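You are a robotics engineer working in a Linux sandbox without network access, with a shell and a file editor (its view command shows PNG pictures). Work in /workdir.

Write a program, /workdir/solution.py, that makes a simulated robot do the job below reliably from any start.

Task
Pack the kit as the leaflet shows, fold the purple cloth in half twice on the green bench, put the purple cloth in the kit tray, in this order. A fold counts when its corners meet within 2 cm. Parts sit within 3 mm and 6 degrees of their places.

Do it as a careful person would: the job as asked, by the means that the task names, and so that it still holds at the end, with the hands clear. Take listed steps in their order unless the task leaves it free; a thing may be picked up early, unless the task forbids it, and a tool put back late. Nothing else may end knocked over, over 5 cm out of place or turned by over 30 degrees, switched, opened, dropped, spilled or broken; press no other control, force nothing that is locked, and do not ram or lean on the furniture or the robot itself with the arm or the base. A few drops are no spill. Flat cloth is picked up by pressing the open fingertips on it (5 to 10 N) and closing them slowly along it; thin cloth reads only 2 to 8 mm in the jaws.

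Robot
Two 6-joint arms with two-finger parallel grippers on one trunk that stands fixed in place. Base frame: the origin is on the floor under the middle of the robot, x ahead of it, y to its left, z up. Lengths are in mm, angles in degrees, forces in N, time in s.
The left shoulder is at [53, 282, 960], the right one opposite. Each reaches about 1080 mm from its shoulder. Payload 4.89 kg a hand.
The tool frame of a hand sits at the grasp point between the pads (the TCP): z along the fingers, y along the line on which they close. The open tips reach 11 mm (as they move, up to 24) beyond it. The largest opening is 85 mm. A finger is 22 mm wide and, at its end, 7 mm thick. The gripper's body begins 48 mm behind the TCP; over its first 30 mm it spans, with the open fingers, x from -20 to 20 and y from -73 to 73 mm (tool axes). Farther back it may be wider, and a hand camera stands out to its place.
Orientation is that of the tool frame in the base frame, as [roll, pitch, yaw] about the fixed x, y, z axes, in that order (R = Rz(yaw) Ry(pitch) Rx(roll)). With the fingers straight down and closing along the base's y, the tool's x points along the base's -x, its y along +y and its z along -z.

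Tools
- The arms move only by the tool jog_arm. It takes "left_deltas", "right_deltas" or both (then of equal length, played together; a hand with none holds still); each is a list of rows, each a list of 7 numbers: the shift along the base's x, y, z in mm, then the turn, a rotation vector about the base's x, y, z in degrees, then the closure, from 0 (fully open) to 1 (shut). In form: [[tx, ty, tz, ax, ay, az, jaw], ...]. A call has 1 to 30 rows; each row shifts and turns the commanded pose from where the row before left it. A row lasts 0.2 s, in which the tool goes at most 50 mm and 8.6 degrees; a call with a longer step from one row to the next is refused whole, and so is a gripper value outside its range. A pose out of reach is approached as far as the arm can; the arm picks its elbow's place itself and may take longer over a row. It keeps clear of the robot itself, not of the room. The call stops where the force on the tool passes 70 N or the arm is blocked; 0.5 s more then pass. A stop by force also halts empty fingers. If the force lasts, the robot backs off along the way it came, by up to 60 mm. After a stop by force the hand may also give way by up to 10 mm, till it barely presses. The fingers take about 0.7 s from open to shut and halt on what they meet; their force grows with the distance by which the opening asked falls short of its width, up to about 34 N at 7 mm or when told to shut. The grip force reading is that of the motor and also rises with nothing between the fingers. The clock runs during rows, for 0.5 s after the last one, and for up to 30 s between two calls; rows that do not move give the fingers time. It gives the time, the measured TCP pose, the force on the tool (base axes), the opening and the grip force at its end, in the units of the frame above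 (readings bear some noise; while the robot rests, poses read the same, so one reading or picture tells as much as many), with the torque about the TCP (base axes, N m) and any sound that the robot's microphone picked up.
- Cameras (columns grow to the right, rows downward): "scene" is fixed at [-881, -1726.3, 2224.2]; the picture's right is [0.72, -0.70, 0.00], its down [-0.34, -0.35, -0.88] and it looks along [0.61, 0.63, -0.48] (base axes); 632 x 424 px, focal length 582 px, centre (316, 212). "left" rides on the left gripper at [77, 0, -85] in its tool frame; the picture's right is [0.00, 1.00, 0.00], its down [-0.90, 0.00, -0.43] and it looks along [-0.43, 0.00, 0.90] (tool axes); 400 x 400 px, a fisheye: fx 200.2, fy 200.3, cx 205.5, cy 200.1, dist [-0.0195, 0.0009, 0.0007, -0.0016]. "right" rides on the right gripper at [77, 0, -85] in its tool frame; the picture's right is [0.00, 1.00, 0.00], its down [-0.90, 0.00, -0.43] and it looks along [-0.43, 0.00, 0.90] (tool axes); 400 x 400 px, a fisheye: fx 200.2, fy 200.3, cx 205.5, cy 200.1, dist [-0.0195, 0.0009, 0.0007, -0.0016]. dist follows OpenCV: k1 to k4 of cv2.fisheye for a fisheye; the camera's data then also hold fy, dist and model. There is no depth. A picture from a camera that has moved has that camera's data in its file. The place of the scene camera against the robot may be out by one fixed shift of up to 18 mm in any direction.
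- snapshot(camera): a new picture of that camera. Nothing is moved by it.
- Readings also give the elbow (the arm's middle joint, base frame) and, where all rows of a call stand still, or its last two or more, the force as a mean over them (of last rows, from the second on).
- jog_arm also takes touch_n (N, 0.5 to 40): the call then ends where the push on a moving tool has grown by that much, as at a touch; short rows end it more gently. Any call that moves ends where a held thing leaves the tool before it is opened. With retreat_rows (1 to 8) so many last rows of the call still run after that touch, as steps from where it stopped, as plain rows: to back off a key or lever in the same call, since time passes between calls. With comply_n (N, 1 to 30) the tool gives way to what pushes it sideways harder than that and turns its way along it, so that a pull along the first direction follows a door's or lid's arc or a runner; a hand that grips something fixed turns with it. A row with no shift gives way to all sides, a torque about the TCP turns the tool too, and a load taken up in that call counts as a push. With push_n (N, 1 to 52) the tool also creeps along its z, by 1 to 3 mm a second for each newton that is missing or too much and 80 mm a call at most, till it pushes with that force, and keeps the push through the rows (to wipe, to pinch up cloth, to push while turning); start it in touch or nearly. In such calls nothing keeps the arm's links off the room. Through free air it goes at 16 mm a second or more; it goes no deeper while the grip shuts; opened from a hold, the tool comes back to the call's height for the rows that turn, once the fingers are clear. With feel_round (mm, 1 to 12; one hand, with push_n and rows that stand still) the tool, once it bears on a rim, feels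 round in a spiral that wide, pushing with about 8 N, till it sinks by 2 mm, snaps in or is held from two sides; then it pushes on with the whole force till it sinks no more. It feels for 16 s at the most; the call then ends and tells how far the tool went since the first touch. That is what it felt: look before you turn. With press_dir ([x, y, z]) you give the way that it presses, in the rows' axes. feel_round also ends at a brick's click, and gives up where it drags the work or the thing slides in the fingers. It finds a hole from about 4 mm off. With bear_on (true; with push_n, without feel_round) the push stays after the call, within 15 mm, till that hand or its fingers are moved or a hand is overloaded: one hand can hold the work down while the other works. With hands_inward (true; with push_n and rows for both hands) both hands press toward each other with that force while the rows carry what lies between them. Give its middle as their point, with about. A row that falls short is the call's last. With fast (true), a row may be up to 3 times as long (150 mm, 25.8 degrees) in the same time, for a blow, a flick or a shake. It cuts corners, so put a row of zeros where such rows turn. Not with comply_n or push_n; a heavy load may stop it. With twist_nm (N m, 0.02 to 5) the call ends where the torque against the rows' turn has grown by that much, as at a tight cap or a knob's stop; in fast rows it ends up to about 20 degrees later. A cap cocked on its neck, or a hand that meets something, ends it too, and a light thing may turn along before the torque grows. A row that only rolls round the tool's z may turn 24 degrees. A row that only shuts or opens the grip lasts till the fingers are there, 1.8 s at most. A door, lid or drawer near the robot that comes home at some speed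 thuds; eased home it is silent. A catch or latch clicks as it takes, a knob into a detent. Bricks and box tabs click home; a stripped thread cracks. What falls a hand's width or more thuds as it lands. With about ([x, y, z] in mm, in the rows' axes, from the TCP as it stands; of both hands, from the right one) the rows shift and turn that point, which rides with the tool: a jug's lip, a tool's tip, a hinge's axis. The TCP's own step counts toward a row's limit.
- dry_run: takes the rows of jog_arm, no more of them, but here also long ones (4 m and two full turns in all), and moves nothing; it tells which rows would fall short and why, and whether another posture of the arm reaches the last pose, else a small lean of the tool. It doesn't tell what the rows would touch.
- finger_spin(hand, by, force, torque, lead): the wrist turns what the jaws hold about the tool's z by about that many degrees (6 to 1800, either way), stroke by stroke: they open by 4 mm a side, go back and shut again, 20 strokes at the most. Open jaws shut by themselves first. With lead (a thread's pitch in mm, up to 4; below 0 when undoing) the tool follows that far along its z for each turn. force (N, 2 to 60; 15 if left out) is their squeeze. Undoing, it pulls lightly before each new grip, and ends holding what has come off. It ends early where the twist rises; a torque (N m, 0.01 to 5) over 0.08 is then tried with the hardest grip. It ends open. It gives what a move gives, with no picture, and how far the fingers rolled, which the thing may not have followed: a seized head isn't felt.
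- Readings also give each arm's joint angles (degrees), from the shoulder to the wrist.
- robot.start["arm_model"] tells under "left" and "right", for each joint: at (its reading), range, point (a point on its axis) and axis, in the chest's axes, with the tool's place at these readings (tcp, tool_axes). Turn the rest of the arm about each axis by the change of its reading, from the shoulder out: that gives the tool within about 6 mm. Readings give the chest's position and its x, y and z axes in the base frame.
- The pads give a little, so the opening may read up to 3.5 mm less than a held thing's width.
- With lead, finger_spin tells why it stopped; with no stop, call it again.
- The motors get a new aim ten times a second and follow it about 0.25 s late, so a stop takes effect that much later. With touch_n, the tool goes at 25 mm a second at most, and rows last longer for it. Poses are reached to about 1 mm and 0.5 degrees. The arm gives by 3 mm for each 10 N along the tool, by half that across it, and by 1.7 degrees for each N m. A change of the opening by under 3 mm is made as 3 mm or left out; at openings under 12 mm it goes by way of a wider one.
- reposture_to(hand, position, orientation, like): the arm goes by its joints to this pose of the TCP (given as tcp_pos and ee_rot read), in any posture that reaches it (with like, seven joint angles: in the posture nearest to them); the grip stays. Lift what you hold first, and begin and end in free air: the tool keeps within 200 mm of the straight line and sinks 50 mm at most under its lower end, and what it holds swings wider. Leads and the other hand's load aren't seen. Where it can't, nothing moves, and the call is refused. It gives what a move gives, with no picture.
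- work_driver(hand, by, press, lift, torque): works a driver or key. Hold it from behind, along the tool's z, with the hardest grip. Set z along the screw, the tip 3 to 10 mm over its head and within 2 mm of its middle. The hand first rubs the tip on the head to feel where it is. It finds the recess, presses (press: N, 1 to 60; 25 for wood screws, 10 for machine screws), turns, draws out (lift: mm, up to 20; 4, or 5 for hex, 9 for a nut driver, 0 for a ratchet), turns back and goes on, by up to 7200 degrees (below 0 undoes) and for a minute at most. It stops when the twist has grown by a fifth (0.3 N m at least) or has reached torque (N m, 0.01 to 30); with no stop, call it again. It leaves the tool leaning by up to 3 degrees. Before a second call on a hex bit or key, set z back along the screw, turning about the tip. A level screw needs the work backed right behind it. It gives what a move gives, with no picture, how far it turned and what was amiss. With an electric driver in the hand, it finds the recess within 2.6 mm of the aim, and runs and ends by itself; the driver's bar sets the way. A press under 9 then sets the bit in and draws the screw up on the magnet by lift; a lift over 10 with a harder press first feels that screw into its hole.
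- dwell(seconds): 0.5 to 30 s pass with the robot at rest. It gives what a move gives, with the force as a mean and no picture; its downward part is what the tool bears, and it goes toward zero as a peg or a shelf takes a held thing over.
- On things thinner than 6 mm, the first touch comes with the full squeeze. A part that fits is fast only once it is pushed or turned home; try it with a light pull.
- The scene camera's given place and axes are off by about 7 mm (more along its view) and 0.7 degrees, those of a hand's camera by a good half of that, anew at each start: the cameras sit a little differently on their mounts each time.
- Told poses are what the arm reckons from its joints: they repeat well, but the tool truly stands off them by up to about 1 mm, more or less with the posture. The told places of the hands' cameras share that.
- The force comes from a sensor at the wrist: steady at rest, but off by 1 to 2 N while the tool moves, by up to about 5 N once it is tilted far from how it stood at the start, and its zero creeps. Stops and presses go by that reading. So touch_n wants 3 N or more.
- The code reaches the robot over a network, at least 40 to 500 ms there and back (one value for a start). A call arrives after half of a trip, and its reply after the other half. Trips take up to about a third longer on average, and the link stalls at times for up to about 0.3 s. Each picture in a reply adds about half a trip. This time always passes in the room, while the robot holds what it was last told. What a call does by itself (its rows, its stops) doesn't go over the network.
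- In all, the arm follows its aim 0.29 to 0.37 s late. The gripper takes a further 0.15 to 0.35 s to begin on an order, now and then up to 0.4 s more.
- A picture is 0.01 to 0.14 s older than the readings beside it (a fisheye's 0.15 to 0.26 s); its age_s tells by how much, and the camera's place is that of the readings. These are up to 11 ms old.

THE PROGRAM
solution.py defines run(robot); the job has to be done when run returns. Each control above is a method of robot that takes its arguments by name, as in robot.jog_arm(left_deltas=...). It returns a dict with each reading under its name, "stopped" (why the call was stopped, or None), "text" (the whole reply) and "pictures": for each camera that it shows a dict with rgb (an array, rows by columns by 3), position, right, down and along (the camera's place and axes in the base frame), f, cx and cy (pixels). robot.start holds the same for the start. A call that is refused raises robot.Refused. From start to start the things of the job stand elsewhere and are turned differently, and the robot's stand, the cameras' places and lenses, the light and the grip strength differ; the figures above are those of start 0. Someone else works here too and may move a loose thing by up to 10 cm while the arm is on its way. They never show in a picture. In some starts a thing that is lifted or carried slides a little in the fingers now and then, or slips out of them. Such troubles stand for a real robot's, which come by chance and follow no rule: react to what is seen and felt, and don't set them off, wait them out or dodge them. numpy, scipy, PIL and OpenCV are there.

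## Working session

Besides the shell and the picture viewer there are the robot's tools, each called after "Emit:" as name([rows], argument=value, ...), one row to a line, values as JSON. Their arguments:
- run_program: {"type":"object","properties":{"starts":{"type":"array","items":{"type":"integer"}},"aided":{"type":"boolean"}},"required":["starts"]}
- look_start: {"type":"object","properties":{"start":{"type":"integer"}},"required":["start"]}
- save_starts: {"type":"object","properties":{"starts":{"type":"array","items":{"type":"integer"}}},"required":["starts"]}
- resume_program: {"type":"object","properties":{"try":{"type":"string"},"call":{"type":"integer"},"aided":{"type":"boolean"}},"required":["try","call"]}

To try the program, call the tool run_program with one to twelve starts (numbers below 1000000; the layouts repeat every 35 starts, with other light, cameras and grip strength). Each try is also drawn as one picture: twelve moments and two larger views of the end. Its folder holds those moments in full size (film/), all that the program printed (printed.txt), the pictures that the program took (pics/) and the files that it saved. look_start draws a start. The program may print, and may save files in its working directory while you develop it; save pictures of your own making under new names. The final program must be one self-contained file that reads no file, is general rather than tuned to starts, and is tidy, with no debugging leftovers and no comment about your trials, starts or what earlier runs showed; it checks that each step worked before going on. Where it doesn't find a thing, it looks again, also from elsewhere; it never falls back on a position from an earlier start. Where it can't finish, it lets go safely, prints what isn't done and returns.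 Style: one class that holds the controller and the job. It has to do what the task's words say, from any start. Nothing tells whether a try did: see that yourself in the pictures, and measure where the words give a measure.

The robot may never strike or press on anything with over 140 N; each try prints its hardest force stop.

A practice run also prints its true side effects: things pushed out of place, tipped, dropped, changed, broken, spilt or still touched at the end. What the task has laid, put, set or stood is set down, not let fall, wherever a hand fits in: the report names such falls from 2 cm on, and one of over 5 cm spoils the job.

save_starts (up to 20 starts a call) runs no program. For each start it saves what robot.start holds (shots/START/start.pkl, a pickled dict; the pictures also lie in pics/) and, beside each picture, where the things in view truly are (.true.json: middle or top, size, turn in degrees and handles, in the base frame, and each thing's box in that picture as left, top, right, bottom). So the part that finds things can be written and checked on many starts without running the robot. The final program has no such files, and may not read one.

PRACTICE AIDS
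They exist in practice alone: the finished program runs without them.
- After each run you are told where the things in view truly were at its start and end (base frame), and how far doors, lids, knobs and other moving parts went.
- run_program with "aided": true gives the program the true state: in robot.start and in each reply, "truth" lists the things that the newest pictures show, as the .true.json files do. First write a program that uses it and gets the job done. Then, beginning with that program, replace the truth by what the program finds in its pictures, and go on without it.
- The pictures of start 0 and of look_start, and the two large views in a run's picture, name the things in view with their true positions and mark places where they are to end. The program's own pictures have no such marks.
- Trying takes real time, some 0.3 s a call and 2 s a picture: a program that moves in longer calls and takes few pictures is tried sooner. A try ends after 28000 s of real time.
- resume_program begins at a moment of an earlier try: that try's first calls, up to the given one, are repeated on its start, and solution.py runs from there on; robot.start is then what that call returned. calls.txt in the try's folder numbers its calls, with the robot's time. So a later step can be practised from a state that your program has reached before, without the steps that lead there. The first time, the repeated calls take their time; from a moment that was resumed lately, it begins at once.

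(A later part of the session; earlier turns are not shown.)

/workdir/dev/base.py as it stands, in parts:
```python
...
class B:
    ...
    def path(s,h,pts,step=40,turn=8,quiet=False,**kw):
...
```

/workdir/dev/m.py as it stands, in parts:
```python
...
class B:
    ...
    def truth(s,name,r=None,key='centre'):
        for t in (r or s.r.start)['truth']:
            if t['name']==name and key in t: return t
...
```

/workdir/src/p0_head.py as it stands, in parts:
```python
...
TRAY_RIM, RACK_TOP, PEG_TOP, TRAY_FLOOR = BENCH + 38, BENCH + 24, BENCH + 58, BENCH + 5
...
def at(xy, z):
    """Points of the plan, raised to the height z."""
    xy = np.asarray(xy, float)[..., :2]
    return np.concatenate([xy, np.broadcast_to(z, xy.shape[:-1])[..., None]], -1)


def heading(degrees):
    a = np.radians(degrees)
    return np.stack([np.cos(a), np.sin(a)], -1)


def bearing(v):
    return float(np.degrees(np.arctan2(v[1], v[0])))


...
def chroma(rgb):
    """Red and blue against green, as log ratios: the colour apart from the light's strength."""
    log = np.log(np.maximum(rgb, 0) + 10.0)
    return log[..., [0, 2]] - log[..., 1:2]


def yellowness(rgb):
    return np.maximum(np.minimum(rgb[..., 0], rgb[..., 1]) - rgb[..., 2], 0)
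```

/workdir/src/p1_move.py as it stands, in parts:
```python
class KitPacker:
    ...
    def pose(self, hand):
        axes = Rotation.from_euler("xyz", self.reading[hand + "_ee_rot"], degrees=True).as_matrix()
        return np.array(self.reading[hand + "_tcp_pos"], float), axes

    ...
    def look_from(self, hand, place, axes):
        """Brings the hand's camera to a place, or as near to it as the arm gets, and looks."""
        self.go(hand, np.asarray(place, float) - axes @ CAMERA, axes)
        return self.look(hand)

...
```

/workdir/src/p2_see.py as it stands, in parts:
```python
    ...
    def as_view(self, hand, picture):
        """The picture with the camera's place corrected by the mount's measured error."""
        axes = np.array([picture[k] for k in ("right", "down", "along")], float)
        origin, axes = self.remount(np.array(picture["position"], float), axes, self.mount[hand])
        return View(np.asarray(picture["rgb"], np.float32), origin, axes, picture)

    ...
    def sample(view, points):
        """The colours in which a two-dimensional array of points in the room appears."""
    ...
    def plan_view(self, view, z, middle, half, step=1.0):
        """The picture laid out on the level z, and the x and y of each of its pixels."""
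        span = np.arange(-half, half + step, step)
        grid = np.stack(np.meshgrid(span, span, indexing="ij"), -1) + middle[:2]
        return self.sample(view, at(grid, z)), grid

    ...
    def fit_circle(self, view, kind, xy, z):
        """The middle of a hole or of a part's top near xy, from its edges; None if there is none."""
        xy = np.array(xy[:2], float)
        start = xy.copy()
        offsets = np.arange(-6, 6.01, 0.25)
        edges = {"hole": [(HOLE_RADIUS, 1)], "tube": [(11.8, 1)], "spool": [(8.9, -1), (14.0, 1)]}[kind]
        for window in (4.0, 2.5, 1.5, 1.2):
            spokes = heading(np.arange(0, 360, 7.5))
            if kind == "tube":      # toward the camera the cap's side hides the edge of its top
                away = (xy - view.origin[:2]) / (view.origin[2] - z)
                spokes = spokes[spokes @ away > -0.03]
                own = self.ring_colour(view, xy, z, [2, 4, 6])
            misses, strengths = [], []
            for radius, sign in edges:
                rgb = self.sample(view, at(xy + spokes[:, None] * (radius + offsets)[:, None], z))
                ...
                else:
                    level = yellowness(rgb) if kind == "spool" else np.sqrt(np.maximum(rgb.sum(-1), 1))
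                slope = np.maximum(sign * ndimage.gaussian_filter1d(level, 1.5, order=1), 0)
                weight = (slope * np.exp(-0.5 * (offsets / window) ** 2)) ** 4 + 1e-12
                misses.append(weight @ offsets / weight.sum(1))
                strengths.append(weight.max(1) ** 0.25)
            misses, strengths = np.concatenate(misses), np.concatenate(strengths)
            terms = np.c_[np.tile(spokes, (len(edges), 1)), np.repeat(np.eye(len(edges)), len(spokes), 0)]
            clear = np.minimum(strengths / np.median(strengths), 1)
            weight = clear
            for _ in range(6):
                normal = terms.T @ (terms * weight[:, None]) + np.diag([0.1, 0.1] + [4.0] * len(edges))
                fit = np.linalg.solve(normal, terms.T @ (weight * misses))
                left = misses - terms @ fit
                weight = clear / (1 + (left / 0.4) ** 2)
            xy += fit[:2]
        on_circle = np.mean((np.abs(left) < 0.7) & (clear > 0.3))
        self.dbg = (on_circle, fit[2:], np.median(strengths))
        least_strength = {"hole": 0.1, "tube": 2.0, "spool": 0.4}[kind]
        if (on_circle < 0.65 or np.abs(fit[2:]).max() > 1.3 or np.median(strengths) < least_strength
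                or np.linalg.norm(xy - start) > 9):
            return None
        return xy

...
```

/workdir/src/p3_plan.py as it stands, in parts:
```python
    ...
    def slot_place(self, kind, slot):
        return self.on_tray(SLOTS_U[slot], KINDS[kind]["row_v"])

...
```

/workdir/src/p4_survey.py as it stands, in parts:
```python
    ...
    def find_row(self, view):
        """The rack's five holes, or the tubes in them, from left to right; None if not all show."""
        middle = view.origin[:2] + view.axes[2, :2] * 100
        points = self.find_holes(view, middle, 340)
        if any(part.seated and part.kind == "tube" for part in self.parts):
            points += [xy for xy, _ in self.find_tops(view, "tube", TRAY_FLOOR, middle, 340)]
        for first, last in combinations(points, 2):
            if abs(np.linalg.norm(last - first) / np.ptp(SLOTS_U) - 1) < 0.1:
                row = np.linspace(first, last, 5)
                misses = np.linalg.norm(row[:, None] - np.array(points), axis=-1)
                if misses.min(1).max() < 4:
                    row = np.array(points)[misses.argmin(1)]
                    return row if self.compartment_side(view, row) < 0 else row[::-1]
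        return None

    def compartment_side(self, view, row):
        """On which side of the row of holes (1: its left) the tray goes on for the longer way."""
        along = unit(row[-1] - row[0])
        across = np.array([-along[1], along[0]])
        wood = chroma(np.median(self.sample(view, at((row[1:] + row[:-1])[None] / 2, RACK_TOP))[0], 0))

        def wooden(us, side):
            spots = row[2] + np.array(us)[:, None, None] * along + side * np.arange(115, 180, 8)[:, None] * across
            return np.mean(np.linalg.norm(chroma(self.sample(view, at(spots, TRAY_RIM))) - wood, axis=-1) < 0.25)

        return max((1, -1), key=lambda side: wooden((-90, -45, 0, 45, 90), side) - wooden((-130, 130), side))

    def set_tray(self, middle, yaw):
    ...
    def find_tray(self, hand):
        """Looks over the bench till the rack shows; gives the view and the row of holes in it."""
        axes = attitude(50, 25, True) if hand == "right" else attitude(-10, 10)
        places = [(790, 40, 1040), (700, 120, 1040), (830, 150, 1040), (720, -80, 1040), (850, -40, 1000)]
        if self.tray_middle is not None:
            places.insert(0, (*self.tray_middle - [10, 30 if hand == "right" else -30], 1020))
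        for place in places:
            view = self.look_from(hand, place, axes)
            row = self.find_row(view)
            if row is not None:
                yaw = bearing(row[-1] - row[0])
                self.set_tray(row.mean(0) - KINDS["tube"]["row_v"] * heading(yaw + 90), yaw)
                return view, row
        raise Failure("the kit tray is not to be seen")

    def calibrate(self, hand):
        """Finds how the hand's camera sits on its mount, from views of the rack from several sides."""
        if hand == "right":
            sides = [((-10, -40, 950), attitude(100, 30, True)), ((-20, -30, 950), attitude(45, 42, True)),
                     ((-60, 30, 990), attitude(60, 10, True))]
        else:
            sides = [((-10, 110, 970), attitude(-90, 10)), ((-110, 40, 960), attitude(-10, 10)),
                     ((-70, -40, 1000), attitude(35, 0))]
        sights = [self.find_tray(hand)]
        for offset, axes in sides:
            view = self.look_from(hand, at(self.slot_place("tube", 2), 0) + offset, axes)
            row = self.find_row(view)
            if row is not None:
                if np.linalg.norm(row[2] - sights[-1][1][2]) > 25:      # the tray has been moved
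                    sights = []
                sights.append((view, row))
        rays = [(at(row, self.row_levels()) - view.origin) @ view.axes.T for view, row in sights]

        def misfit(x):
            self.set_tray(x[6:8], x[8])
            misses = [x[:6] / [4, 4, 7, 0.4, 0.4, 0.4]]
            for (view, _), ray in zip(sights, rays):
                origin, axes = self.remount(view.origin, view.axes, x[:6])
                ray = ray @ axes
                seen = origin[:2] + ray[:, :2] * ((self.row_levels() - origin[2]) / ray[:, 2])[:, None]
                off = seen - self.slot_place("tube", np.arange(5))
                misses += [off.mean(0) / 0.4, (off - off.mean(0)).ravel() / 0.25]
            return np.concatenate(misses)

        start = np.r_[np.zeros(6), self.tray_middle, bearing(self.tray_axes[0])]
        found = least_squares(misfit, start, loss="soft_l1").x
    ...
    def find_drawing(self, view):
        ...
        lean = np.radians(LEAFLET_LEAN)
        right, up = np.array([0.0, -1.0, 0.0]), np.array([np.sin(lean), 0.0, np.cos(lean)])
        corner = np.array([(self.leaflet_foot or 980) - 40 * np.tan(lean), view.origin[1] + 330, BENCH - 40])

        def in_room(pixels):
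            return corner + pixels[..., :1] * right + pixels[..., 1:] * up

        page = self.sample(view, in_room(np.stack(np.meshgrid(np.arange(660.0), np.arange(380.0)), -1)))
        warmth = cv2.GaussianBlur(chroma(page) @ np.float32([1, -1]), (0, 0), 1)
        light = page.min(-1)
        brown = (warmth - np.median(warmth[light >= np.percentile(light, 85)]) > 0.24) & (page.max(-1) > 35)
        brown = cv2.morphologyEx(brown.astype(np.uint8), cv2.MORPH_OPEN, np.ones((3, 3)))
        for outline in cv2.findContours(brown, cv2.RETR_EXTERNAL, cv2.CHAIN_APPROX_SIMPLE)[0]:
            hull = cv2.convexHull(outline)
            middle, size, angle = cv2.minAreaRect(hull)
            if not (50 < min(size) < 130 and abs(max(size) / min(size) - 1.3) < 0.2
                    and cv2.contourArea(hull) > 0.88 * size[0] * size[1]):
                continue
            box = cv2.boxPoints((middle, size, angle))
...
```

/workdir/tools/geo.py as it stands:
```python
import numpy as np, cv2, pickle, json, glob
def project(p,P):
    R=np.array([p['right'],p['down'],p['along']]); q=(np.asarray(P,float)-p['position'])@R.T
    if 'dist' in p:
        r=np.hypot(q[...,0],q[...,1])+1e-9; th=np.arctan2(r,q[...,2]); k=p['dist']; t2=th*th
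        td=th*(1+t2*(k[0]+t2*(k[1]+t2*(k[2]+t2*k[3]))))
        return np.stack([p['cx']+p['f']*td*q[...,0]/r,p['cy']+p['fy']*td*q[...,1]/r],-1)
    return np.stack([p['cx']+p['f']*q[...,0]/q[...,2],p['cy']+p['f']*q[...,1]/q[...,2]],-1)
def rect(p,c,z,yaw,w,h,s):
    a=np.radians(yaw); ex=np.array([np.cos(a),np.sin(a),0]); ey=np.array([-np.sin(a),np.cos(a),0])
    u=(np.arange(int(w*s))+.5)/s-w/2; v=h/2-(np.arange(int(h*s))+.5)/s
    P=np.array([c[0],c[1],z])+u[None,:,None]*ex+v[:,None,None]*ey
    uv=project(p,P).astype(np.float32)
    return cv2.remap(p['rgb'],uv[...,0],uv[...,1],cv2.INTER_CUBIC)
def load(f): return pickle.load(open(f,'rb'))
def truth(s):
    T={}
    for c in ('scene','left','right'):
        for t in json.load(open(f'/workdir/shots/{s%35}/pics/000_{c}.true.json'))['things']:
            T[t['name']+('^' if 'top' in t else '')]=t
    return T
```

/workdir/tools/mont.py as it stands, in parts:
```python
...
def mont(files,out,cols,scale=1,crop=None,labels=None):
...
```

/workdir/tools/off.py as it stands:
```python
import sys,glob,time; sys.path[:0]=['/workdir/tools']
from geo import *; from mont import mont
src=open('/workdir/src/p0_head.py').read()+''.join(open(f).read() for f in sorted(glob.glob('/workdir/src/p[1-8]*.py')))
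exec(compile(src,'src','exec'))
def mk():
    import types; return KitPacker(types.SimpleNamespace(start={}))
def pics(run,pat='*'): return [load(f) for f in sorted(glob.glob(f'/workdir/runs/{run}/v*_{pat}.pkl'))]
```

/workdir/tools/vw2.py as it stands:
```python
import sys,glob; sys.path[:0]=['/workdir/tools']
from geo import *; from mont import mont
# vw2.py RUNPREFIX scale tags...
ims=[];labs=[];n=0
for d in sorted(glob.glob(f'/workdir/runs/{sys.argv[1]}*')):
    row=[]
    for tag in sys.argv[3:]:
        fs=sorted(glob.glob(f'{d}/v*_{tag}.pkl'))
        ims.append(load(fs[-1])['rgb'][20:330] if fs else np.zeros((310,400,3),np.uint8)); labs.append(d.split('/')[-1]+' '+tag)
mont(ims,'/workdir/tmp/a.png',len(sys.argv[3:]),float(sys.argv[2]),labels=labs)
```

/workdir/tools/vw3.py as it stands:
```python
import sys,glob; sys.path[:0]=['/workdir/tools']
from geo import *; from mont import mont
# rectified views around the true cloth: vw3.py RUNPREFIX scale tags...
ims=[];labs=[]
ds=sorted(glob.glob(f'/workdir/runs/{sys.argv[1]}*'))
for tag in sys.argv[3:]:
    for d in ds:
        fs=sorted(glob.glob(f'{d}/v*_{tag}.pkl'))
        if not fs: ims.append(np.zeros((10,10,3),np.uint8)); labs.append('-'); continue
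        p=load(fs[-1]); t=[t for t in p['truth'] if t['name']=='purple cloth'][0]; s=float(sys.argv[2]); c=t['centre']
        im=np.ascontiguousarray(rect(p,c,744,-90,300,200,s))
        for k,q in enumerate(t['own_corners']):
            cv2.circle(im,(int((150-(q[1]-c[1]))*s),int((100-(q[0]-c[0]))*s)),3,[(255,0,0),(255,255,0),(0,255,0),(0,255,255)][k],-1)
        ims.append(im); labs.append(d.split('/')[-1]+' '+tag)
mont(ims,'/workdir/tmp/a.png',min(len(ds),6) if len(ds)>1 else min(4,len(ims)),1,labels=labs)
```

View /workdir/tmp/a.png

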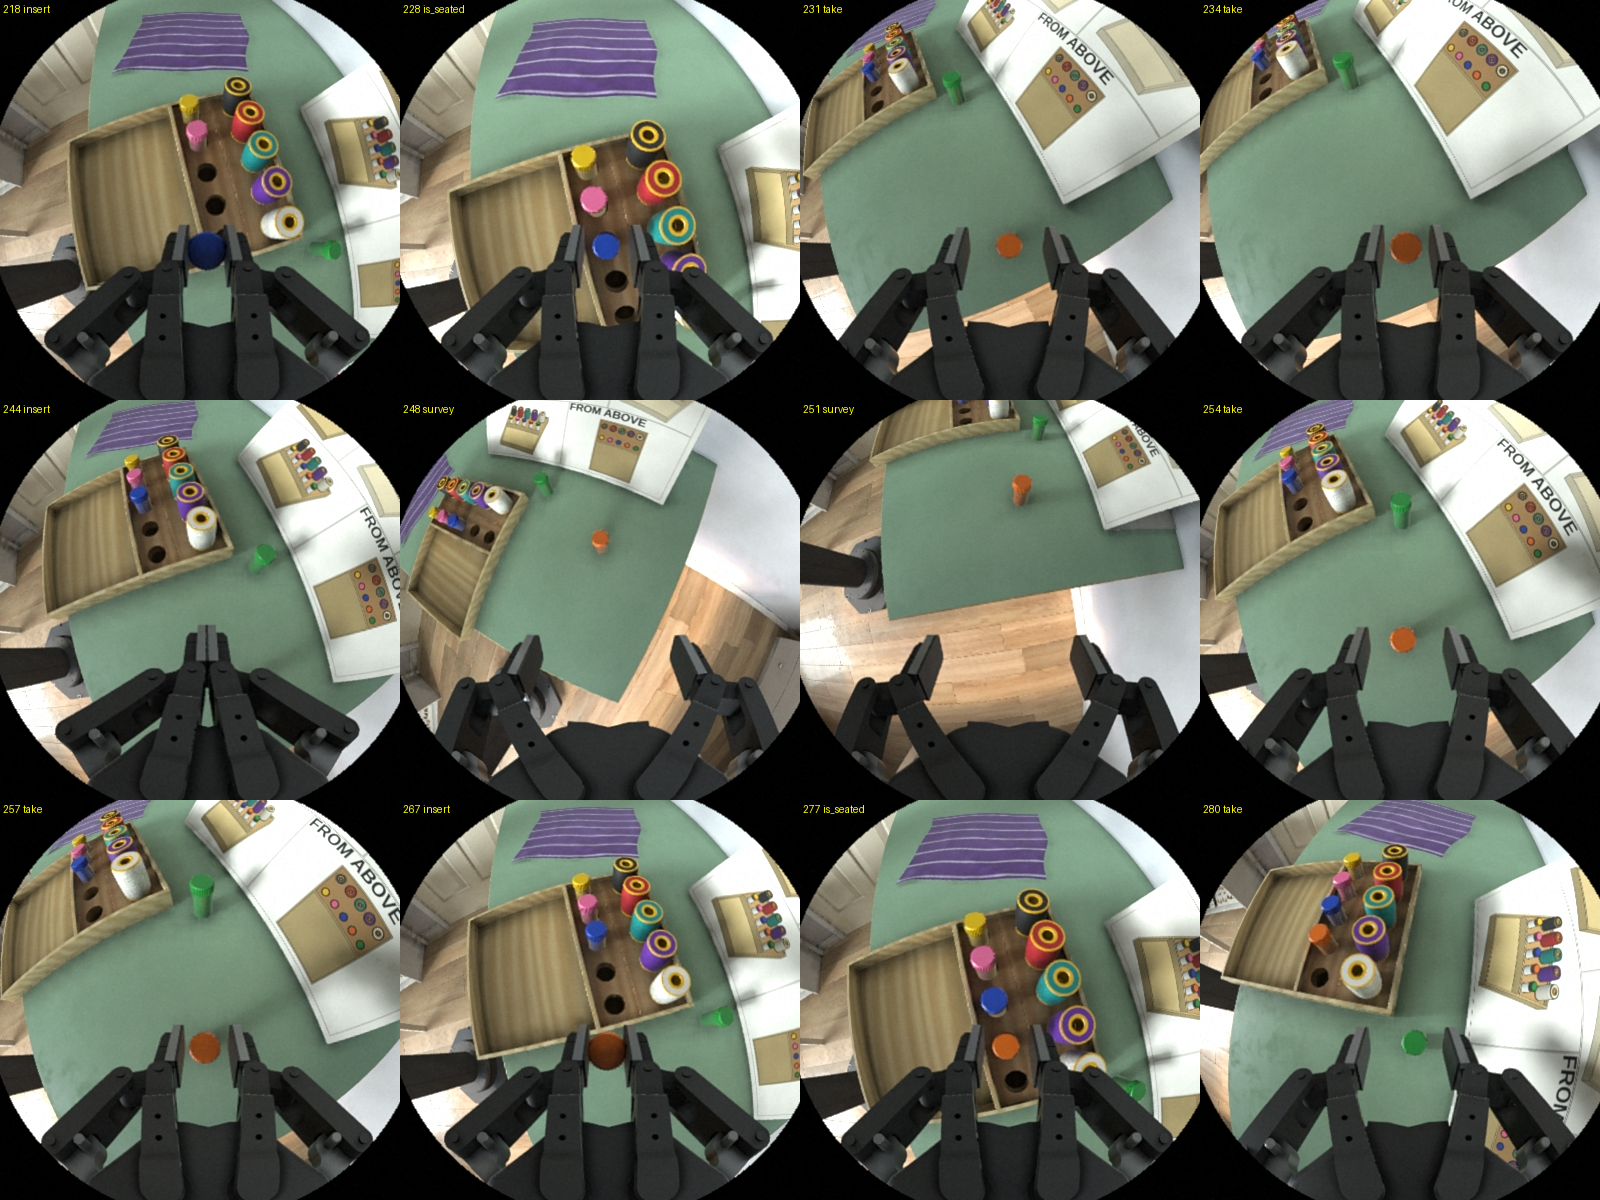

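```bash
cd /workdir && python - <<'E'
import sys; sys.path[:0]=['/workdir/tools']
from off import *
from off import mk,pics
ims=[];labs=[]
for run in ('024_start3','024_start19','024_start25','024_start31'):
    k=mk()
    for p in pics(run,'insert')[-5:]:
        k.mount['right']=p['mount']; k.reading=p['read']; v=k.as_view('right',p); here,R=k.pose('right')
        ts=[t for t in p['truth'] if 'tube' in t['name'] and t['centre'][2]>830]
        if not ts: continue
        t=ts[0]; c=np.array(t['centre'][:2]); z=t['foot_top_z'][1]
        xy=k.fit_circle(v,'tube',c,z); im,g=k.plan_view(v,z,c,22,.2)
        ims.append(np.clip(im*1.5,0,255).astype(np.uint8)); labs.append(f"{xy is not None} {k.dbg[0]:.2f} {k.dbg[1][0]:.2f} {k.dbg[2]:.1f} tilt{t['tilt']}")
mont(ims,'/workdir/tmp/a.png',7,1,labels=labs)
E
```

```text
(no output)
```

View /workdir/tmp/a.png

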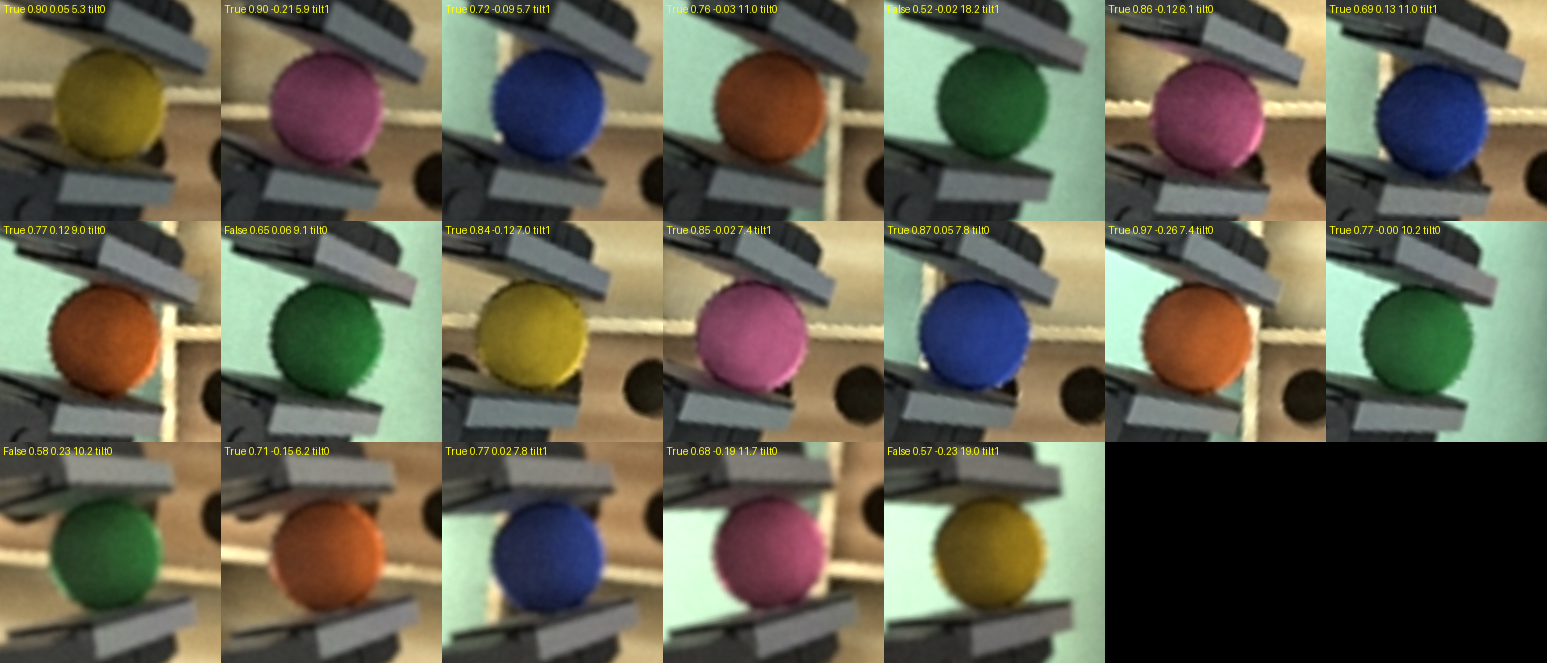

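```bash
cd /workdir && python - <<'E'
s=open('/workdir/src/p2_see.py').read()
s=s.replace('''        for window in (4.0''','''        faint = {"hole": 0.1, "tube": 2.0, "spool": 0.4}[kind]
        for window in (4.0''').replace("clear = np.minimum(strengths / np.median(strengths), 1)","clear = np.minimum(strengths / min(np.median(strengths), 3 * faint), 1)").replace('''        least_strength = {"hole": 0.1, "tube": 2.0, "spool": 0.4}[kind]
''','').replace("least_strength","faint")
open('/workdir/src/p2_see.py','w').write(s)
s=open('/workdir/src/p4_survey.py').read()
s=s.replace('''"""The rack's five holes, or the tubes in them, from left to right; None if not all show."""''','''"""The rack's five holes, or the tubes in them, in a row; None if not all of them show."""''')
s=s.replace('''                    row = np.array(points)[misses.argmin(1)]
                    return row if self.compartment_side(view, row) < 0 else row[::-1]
''','''                    return np.array(points)[misses.argmin(1)]
''')
s=s.replace('''"""On which side of the row of holes (1: its left) the tray goes on for the longer way."""''','''"""Above 0 if the tray goes on for the longer way to the left of the row, else below 0."""''')
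s=s.replace('''        return max((1, -1), key=lambda side: wooden((-90, -45, 0, 45, 90), side) - wooden((-130, 130), side))
''','''        return sum(side * (wooden((-90, -45, 0, 45, 90), side) - wooden((-130, 130), side)) for side in (1, -1))
''')
s=s.replace('''            if row is not None:
                yaw = bearing(row[-1] - row[0])
''','''            side = 0 if row is None else self.compartment_side(view, row)
            if abs(side) > 0.4:
                row = row[::-1] if side > 0 else row
                yaw = bearing(row[-1] - row[0])
''')
a=s.index('        sights = [self.find_tray(hand)]'); b=s.index('        rays = [(at(row')
s=s[:a]+'''        sights = [self.find_tray(hand)]
        for offset, axes in sides * 2:
            view = self.look_from(hand, at(self.slot_place("tube", 2), 0) + offset, axes)
            row = self.find_row(view)
            if row is not None and (row[-1] - row[0]) @ self.tray_axes[0] < 0:
                row = row[::-1]
            if row is not None and np.linalg.norm(row[2] - sights[0][1][2]) < 14:
                sights.append((view, row))
            else:
                again = self.find_tray(hand)
                if np.linalg.norm(again[1][2] - sights[0][1][2]) > 4:       # the tray has been moved
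                    sights = [again]
            if len(sights) == 4:
                break
'''+s[b:]
open('/workdir/src/p4_survey.py','w').write(s)
E
python - <<'E'
import sys; sys.path[:0]=['/workdir/tools']
from off import *
from off import mk,pics
for s in (1,3,6,9,19,25,31,33):
    k=mk(); T=truth(s); o=[]
    for p in pics(f'023_start{s}'):
        v=k.as_view(p['cam'],p); r=k.find_row(v)
        if r is not None:
            if (r[-1]-r[0])@heading(T['kit tray']['yaw'])<0: r=r[::-1]
            o.append(f"{p['cam'][0]}{p['tag']}:{-k.compartment_side(v,r):.2f}")
    print(s,*o)
E
```

```text
1 la:0.72 lb:0.59 lc:0.51 rleaf:-0.43 rc:0.42 rd:0.49 re:0.42 rf:-0.20
3 la:0.91 lb:0.43 lc:0.51 rleaf:-0.33 rc:0.69 rd:0.58 re:0.69 rf:0.07
6 la:1.00 lb:0.59 rb:0.56 lc:0.60 rleaf:-0.36 rc:0.53 rd:0.62 re:0.68 rf:-0.00
9 la:0.84 lb:0.58 lc:0.60 rc:0.67 rd:0.69 re:0.70 rf:0.02
19 la:0.73 lb:0.62 lc:0.58 rleaf:-0.40 rd:0.53 re:0.49 rf:0.03
25 lb:0.42 rb:0.49 lc:0.46 rc:0.47 rd:0.47 re:0.47 rf:-0.11
31 la:0.77 lb:1.37 lc:0.84 rc:0.88 rd:1.01
33 la:1.00 lb:0.60 rb:0.60 lc:0.60 rleaf:-0.29 rc:0.53 rd:0.56 re:0.71 rf:0.18
```

```bash
cd /workdir && python - <<'E'
s=open('/workdir/src/p4_survey.py').read()
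s=s.replace("wood = chroma(np.median(self.sample(view, at((row[1:] + row[:-1])[None] / 2, RACK_TOP))[0], 0))","wood = np.median(warmth(self.sample(view, at((row[1:] + row[:-1])[None] / 2, RACK_TOP))))")
s=s.replace("np.mean(np.linalg.norm(chroma(self.sample(view, at(spots, TRAY_RIM))) - wood, axis=-1) < 0.25)","np.mean(warmth(self.sample(view, at(spots, TRAY_RIM))) > wood - 0.35)")
s=s.replace("warmth = cv2.GaussianBlur(chroma(page) @ np.float32([1, -1]), (0, 0), 1)","warm = cv2.GaussianBlur(warmth(page), (0, 0), 1)").replace("(warmth - np.median(warmth[light","(warm - np.median(warm[light").replace("abs(side) > 0.4","abs(side) > 0.55")
open('/workdir/src/p4_survey.py','w').write(s)
s=open('/workdir/src/p0_head.py').read()
s=s.replace('''def yellowness''','''def warmth(rgb):
    return chroma(rgb) @ np.float32([1, -1])


def yellowness''')
open('/workdir/src/p0_head.py','w').write(s)
E
python - <<'E'
import sys; sys.path[:0]=['/workdir/tools']
from off import *
from off import mk,pics
for s in (1,3,6,9,19,25,31,33):
    k=mk(); T=truth(s); o=[]
    for p in pics(f'023_start{s}'):
        v=k.as_view(p['cam'],p); r=k.find_row(v)
        if r is not None:
            if (r[-1]-r[0])@heading(T['kit tray']['yaw'])<0: r=r[::-1]
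            o.append(f"{p['cam'][0]}{p['tag']}:{-k.compartment_side(v,r):.2f}")
    print(s,*o)
E
python tools/vw3.py 021 1.1 drag f1 f2; python tools/vw2.py 021_start21 1 bite hang laid f1 bite2 hang2 f2 2>/dev/null; cp tmp/a.png tmp/b.png;  python tools/vw3.py 021 1.1 f1 f2
```

```text
1 la:0.72 lb:0.59 lc:0.34 rleaf:-0.42 rc:0.42 rd:0.49 re:0.42 rf:-0.22
3 la:0.91 lb:0.43 lc:0.51 rleaf:-0.33 rc:0.67 rd:0.58 re:0.69 rf:0.07
6 la:0.94 lb:0.59 rb:0.56 lc:0.60 rleaf:-0.36 rc:0.53 rd:0.62 re:0.68 rf:-0.02
9 la:0.84 lb:0.52 lc:0.54 rc:0.67 rd:0.69 re:0.70 rf:0.02
19 la:0.73 lb:0.62 lc:0.60 rleaf:-0.40 rd:0.53 re:0.49 rf:0.03
25 lb:0.42 rb:0.49 lc:0.46 rc:0.47 rd:0.47 re:0.47 rf:-0.11
31 la:0.77 lb:1.37 lc:0.84 rc:0.90 rd:1.07
33 la:1.00 lb:0.60 rb:0.60 lc:0.60 rleaf:-0.34 rc:0.53 rd:0.56 re:0.71 rf:0.18
```

View /workdir/tmp/a.png

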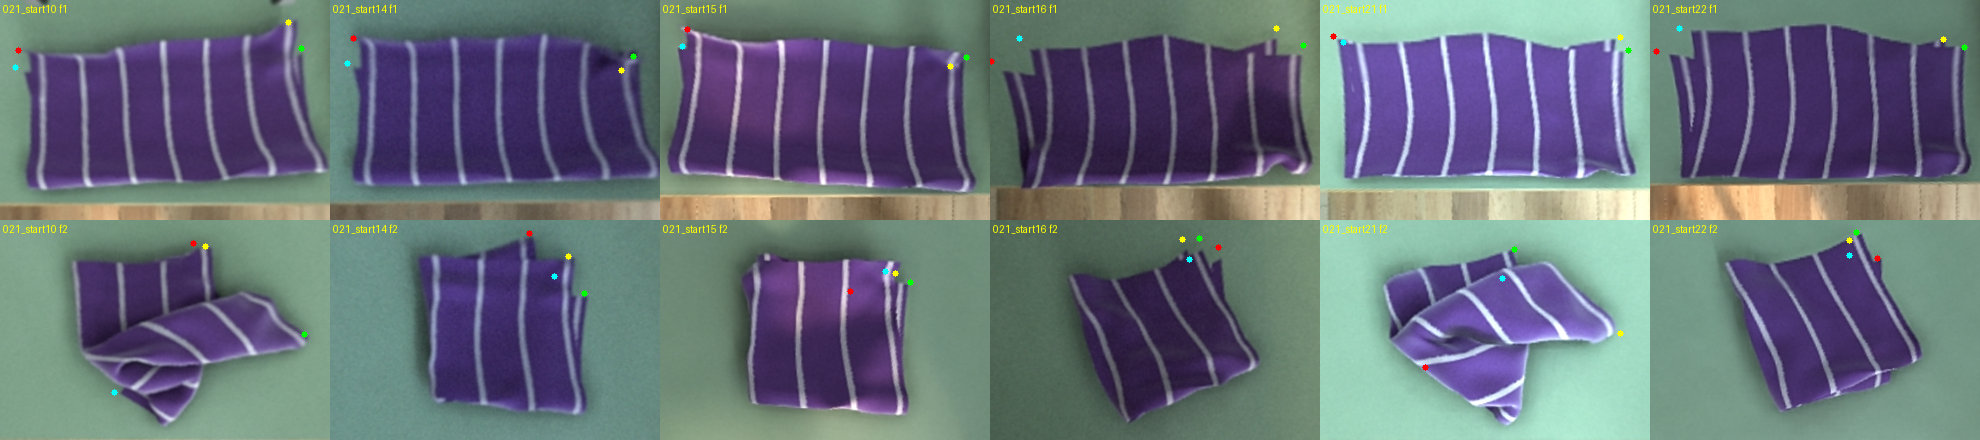

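```bash
cd /workdir && python - <<'E'
s=open('/workdir/src/p4_survey.py').read()
s=s.replace('''"""Above 0 if the tray goes on for the longer way to the left of the row, else below 0."""''','''"""The side of the row on which the tray goes on for the longer way: 1 left, -1 right, 0 unclear."""''')
s=s.replace('''        return sum(side * (wooden((-90, -45, 0, 45, 90), side) - wooden((-130, 130), side)) for side in (1, -1))
''','''        left, right = (wooden((-90, -45, 0, 45, 90), side) - wooden((-130, 130), side) for side in (1, -1))
        return np.sign(left - right) if max(left, right) > 0.7 and abs(left - right) > 0.25 else 0
''').replace("if abs(side) > 0.55:","if side:")
open('/workdir/src/p4_survey.py','w').write(s)
E
python - <<'E'
import sys; sys.path[:0]=['/workdir/tools']
from off import *
from off import mk,pics
for s in (1,3,6,9,19,25,31,33):
    k=mk(); T=truth(s); o=[]
    for p in pics(f'023_start{s}'):
        v=k.as_view(p['cam'],p); r=k.find_row(v)
        if r is not None:
            if (r[-1]-r[0])@heading(T['kit tray']['yaw'])<0: r=r[::-1]
            o.append(f"{p['cam'][0]}{p['tag']}:{-k.compartment_side(v,r):.0f}")
    print(s,*o)
E
for s in 16 21 22; do echo == $s; cut -c1-150 runs/021_start$s/printed.txt; done; pip list 2>/dev/null | wc -l; python tools/vw2.py 021_start2 0.9 bite hang laid f1 bite2 hang2
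```

```text
1 la:1 lb:1 lc:1 rleaf:0 rc:1 rd:1 re:1 rf:0
3 la:1 lb:1 lc:1 rleaf:0 rc:1 rd:1 re:1 rf:0
6 la:1 lb:1 rb:1 lc:1 rleaf:0 rc:1 rd:1 re:1 rf:0
9 la:1 lb:1 lc:1 rc:1 rd:1 re:1 rf:0
19 la:1 lb:1 lc:1 rleaf:0 rd:1 re:1 rf:0
25 lb:1 rb:1 lc:1 rc:1 rd:1 re:1 rf:0
31 la:1 lb:1 lc:1 rc:1 rd:1
33 la:1 lb:1 rb:1 lc:1 rleaf:0 rc:1 rd:1 re:1 rf:0
== 16
   drag [[598, 487, 741], [598, 227, 740], [861, 221, 741], [861, 477, 741]] top 745.0 open 1.0
   bite [[627, 492, 741], [617, 231, 741], [841, 219, 741], [845, 476, 741]] top 774.0 open 0.87
     moved [ 29.  19. -20. -16.]
   hang [[744, 494, 782], [748, 236, 766], [746, 220, 786], [763, 472, 777]] top 896.0 open 0.14
   laid [[713, 499, 741], [742, 240, 743], [727, 216, 741], [735, 473, 741]] top 760.0 open 0.51
   f1 [[712, 498, 741], [742, 239, 742], [727, 214, 741], [733, 472, 741]] top 762.0 open 0.56
   up t54 |z 783.4 g 2.0 gf 41 Fz -0.6
   bite2 [[725, 477, 741], [753, 263, 744], [743, 238, 741], [741, 449, 741]] top 795.0 open 0.47
     moved [-22.  23.  23. -23.] dist [ 125.  -90. -114.   97.]
   hang2 [[779, 357, 770], [787, 347, 808], [786, 340, 796], [768, 359, 790]] top 914.0 open 0.13
   f2 [[782, 367, 741], [789, 400, 742], [790, 385, 741], [771, 394, 741]] top 779.0 open 0.28
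== 21
   drag [[595, 486, 741], [598, 226, 741], [862, 224, 741], [859, 483, 741]] top 744.0 open 1.0
   bite [[616, 487, 741], [620, 226, 741], [836, 220, 741], [838, 481, 741]] top 771.0 open 0.86
     moved [ 21.  22. -26. -21.]
   hang [[750, 489, 765], [739, 233, 766], [770, 218, 788], [769, 476, 773]] top 895.0 open 0.13
   laid [[743, 489, 741], [747, 228, 741], [733, 220, 741], [737, 480, 742]] top 759.0 open 0.52
   f1 [[744, 490, 741], [743, 229, 741], [731, 222, 741], [738, 481, 742]] top 760.0 open 0.53
   up t56 |z 782.7 g 9.0 gf 25 Fz -0.5
   bite2 [[746, 473, 741], [749, 248, 741], [741, 245, 741], [740, 459, 742]] top 781.0 open 0.44
     moved [-17.  19.  23. -22.] dist [ 122. -103. -106.  108.]
   hang2 [[691, 451, 741], [738, 255, 741], [774, 359, 781], [741, 371, 771]] top 902.0 open 0.19
   f2 [[675, 459, 741], [706, 282, 741], [782, 378, 741], [756, 389, 747]] top 785.0 open 0.3
== 22
   drag [[597, 468, 741], [597, 208, 741], [860, 202, 741], [861, 461, 741]] top 745.0 open 1.0
   bite [[622, 473, 741], [610, 213, 741], [839, 198, 741], [845, 458, 741]] top 770.0 open 0.89
     moved [ 25.  13. -21. -16.]
   hang [[748, 472, 776], [754, 214, 767], [755, 193, 780], [759, 450, 758]] top 894.0 open 0.1
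   laid [[724, 474, 741], [737, 214, 742], [729, 194, 741], [746, 453, 741]] top 759.0 open 0.57
   f1 [[726, 472, 741], [737, 211, 742], [730, 192, 741], [747, 451, 741]] top 753.0 open 0.57
   up t68 |z 783.8 g 2.0 gf 27 Fz -0.4
   bite2 [[730, 454, 741], [760, 243, 742], [760, 227, 741], [751, 428, 741]] top 798.0 open 0.49
     moved [-18.  32.  35. -23.] dist [ 126.  -84. -100.  101.]
   hang2 [[772, 352, 769], [774, 350, 800], [779, 348, 790], [772, 359, 793]] top 916.0 open 0.14
   f2 [[778, 346, 741], [794, 372, 741], [802, 365, 741], [781, 372, 741]] top 772.0 open 0.3
0
```

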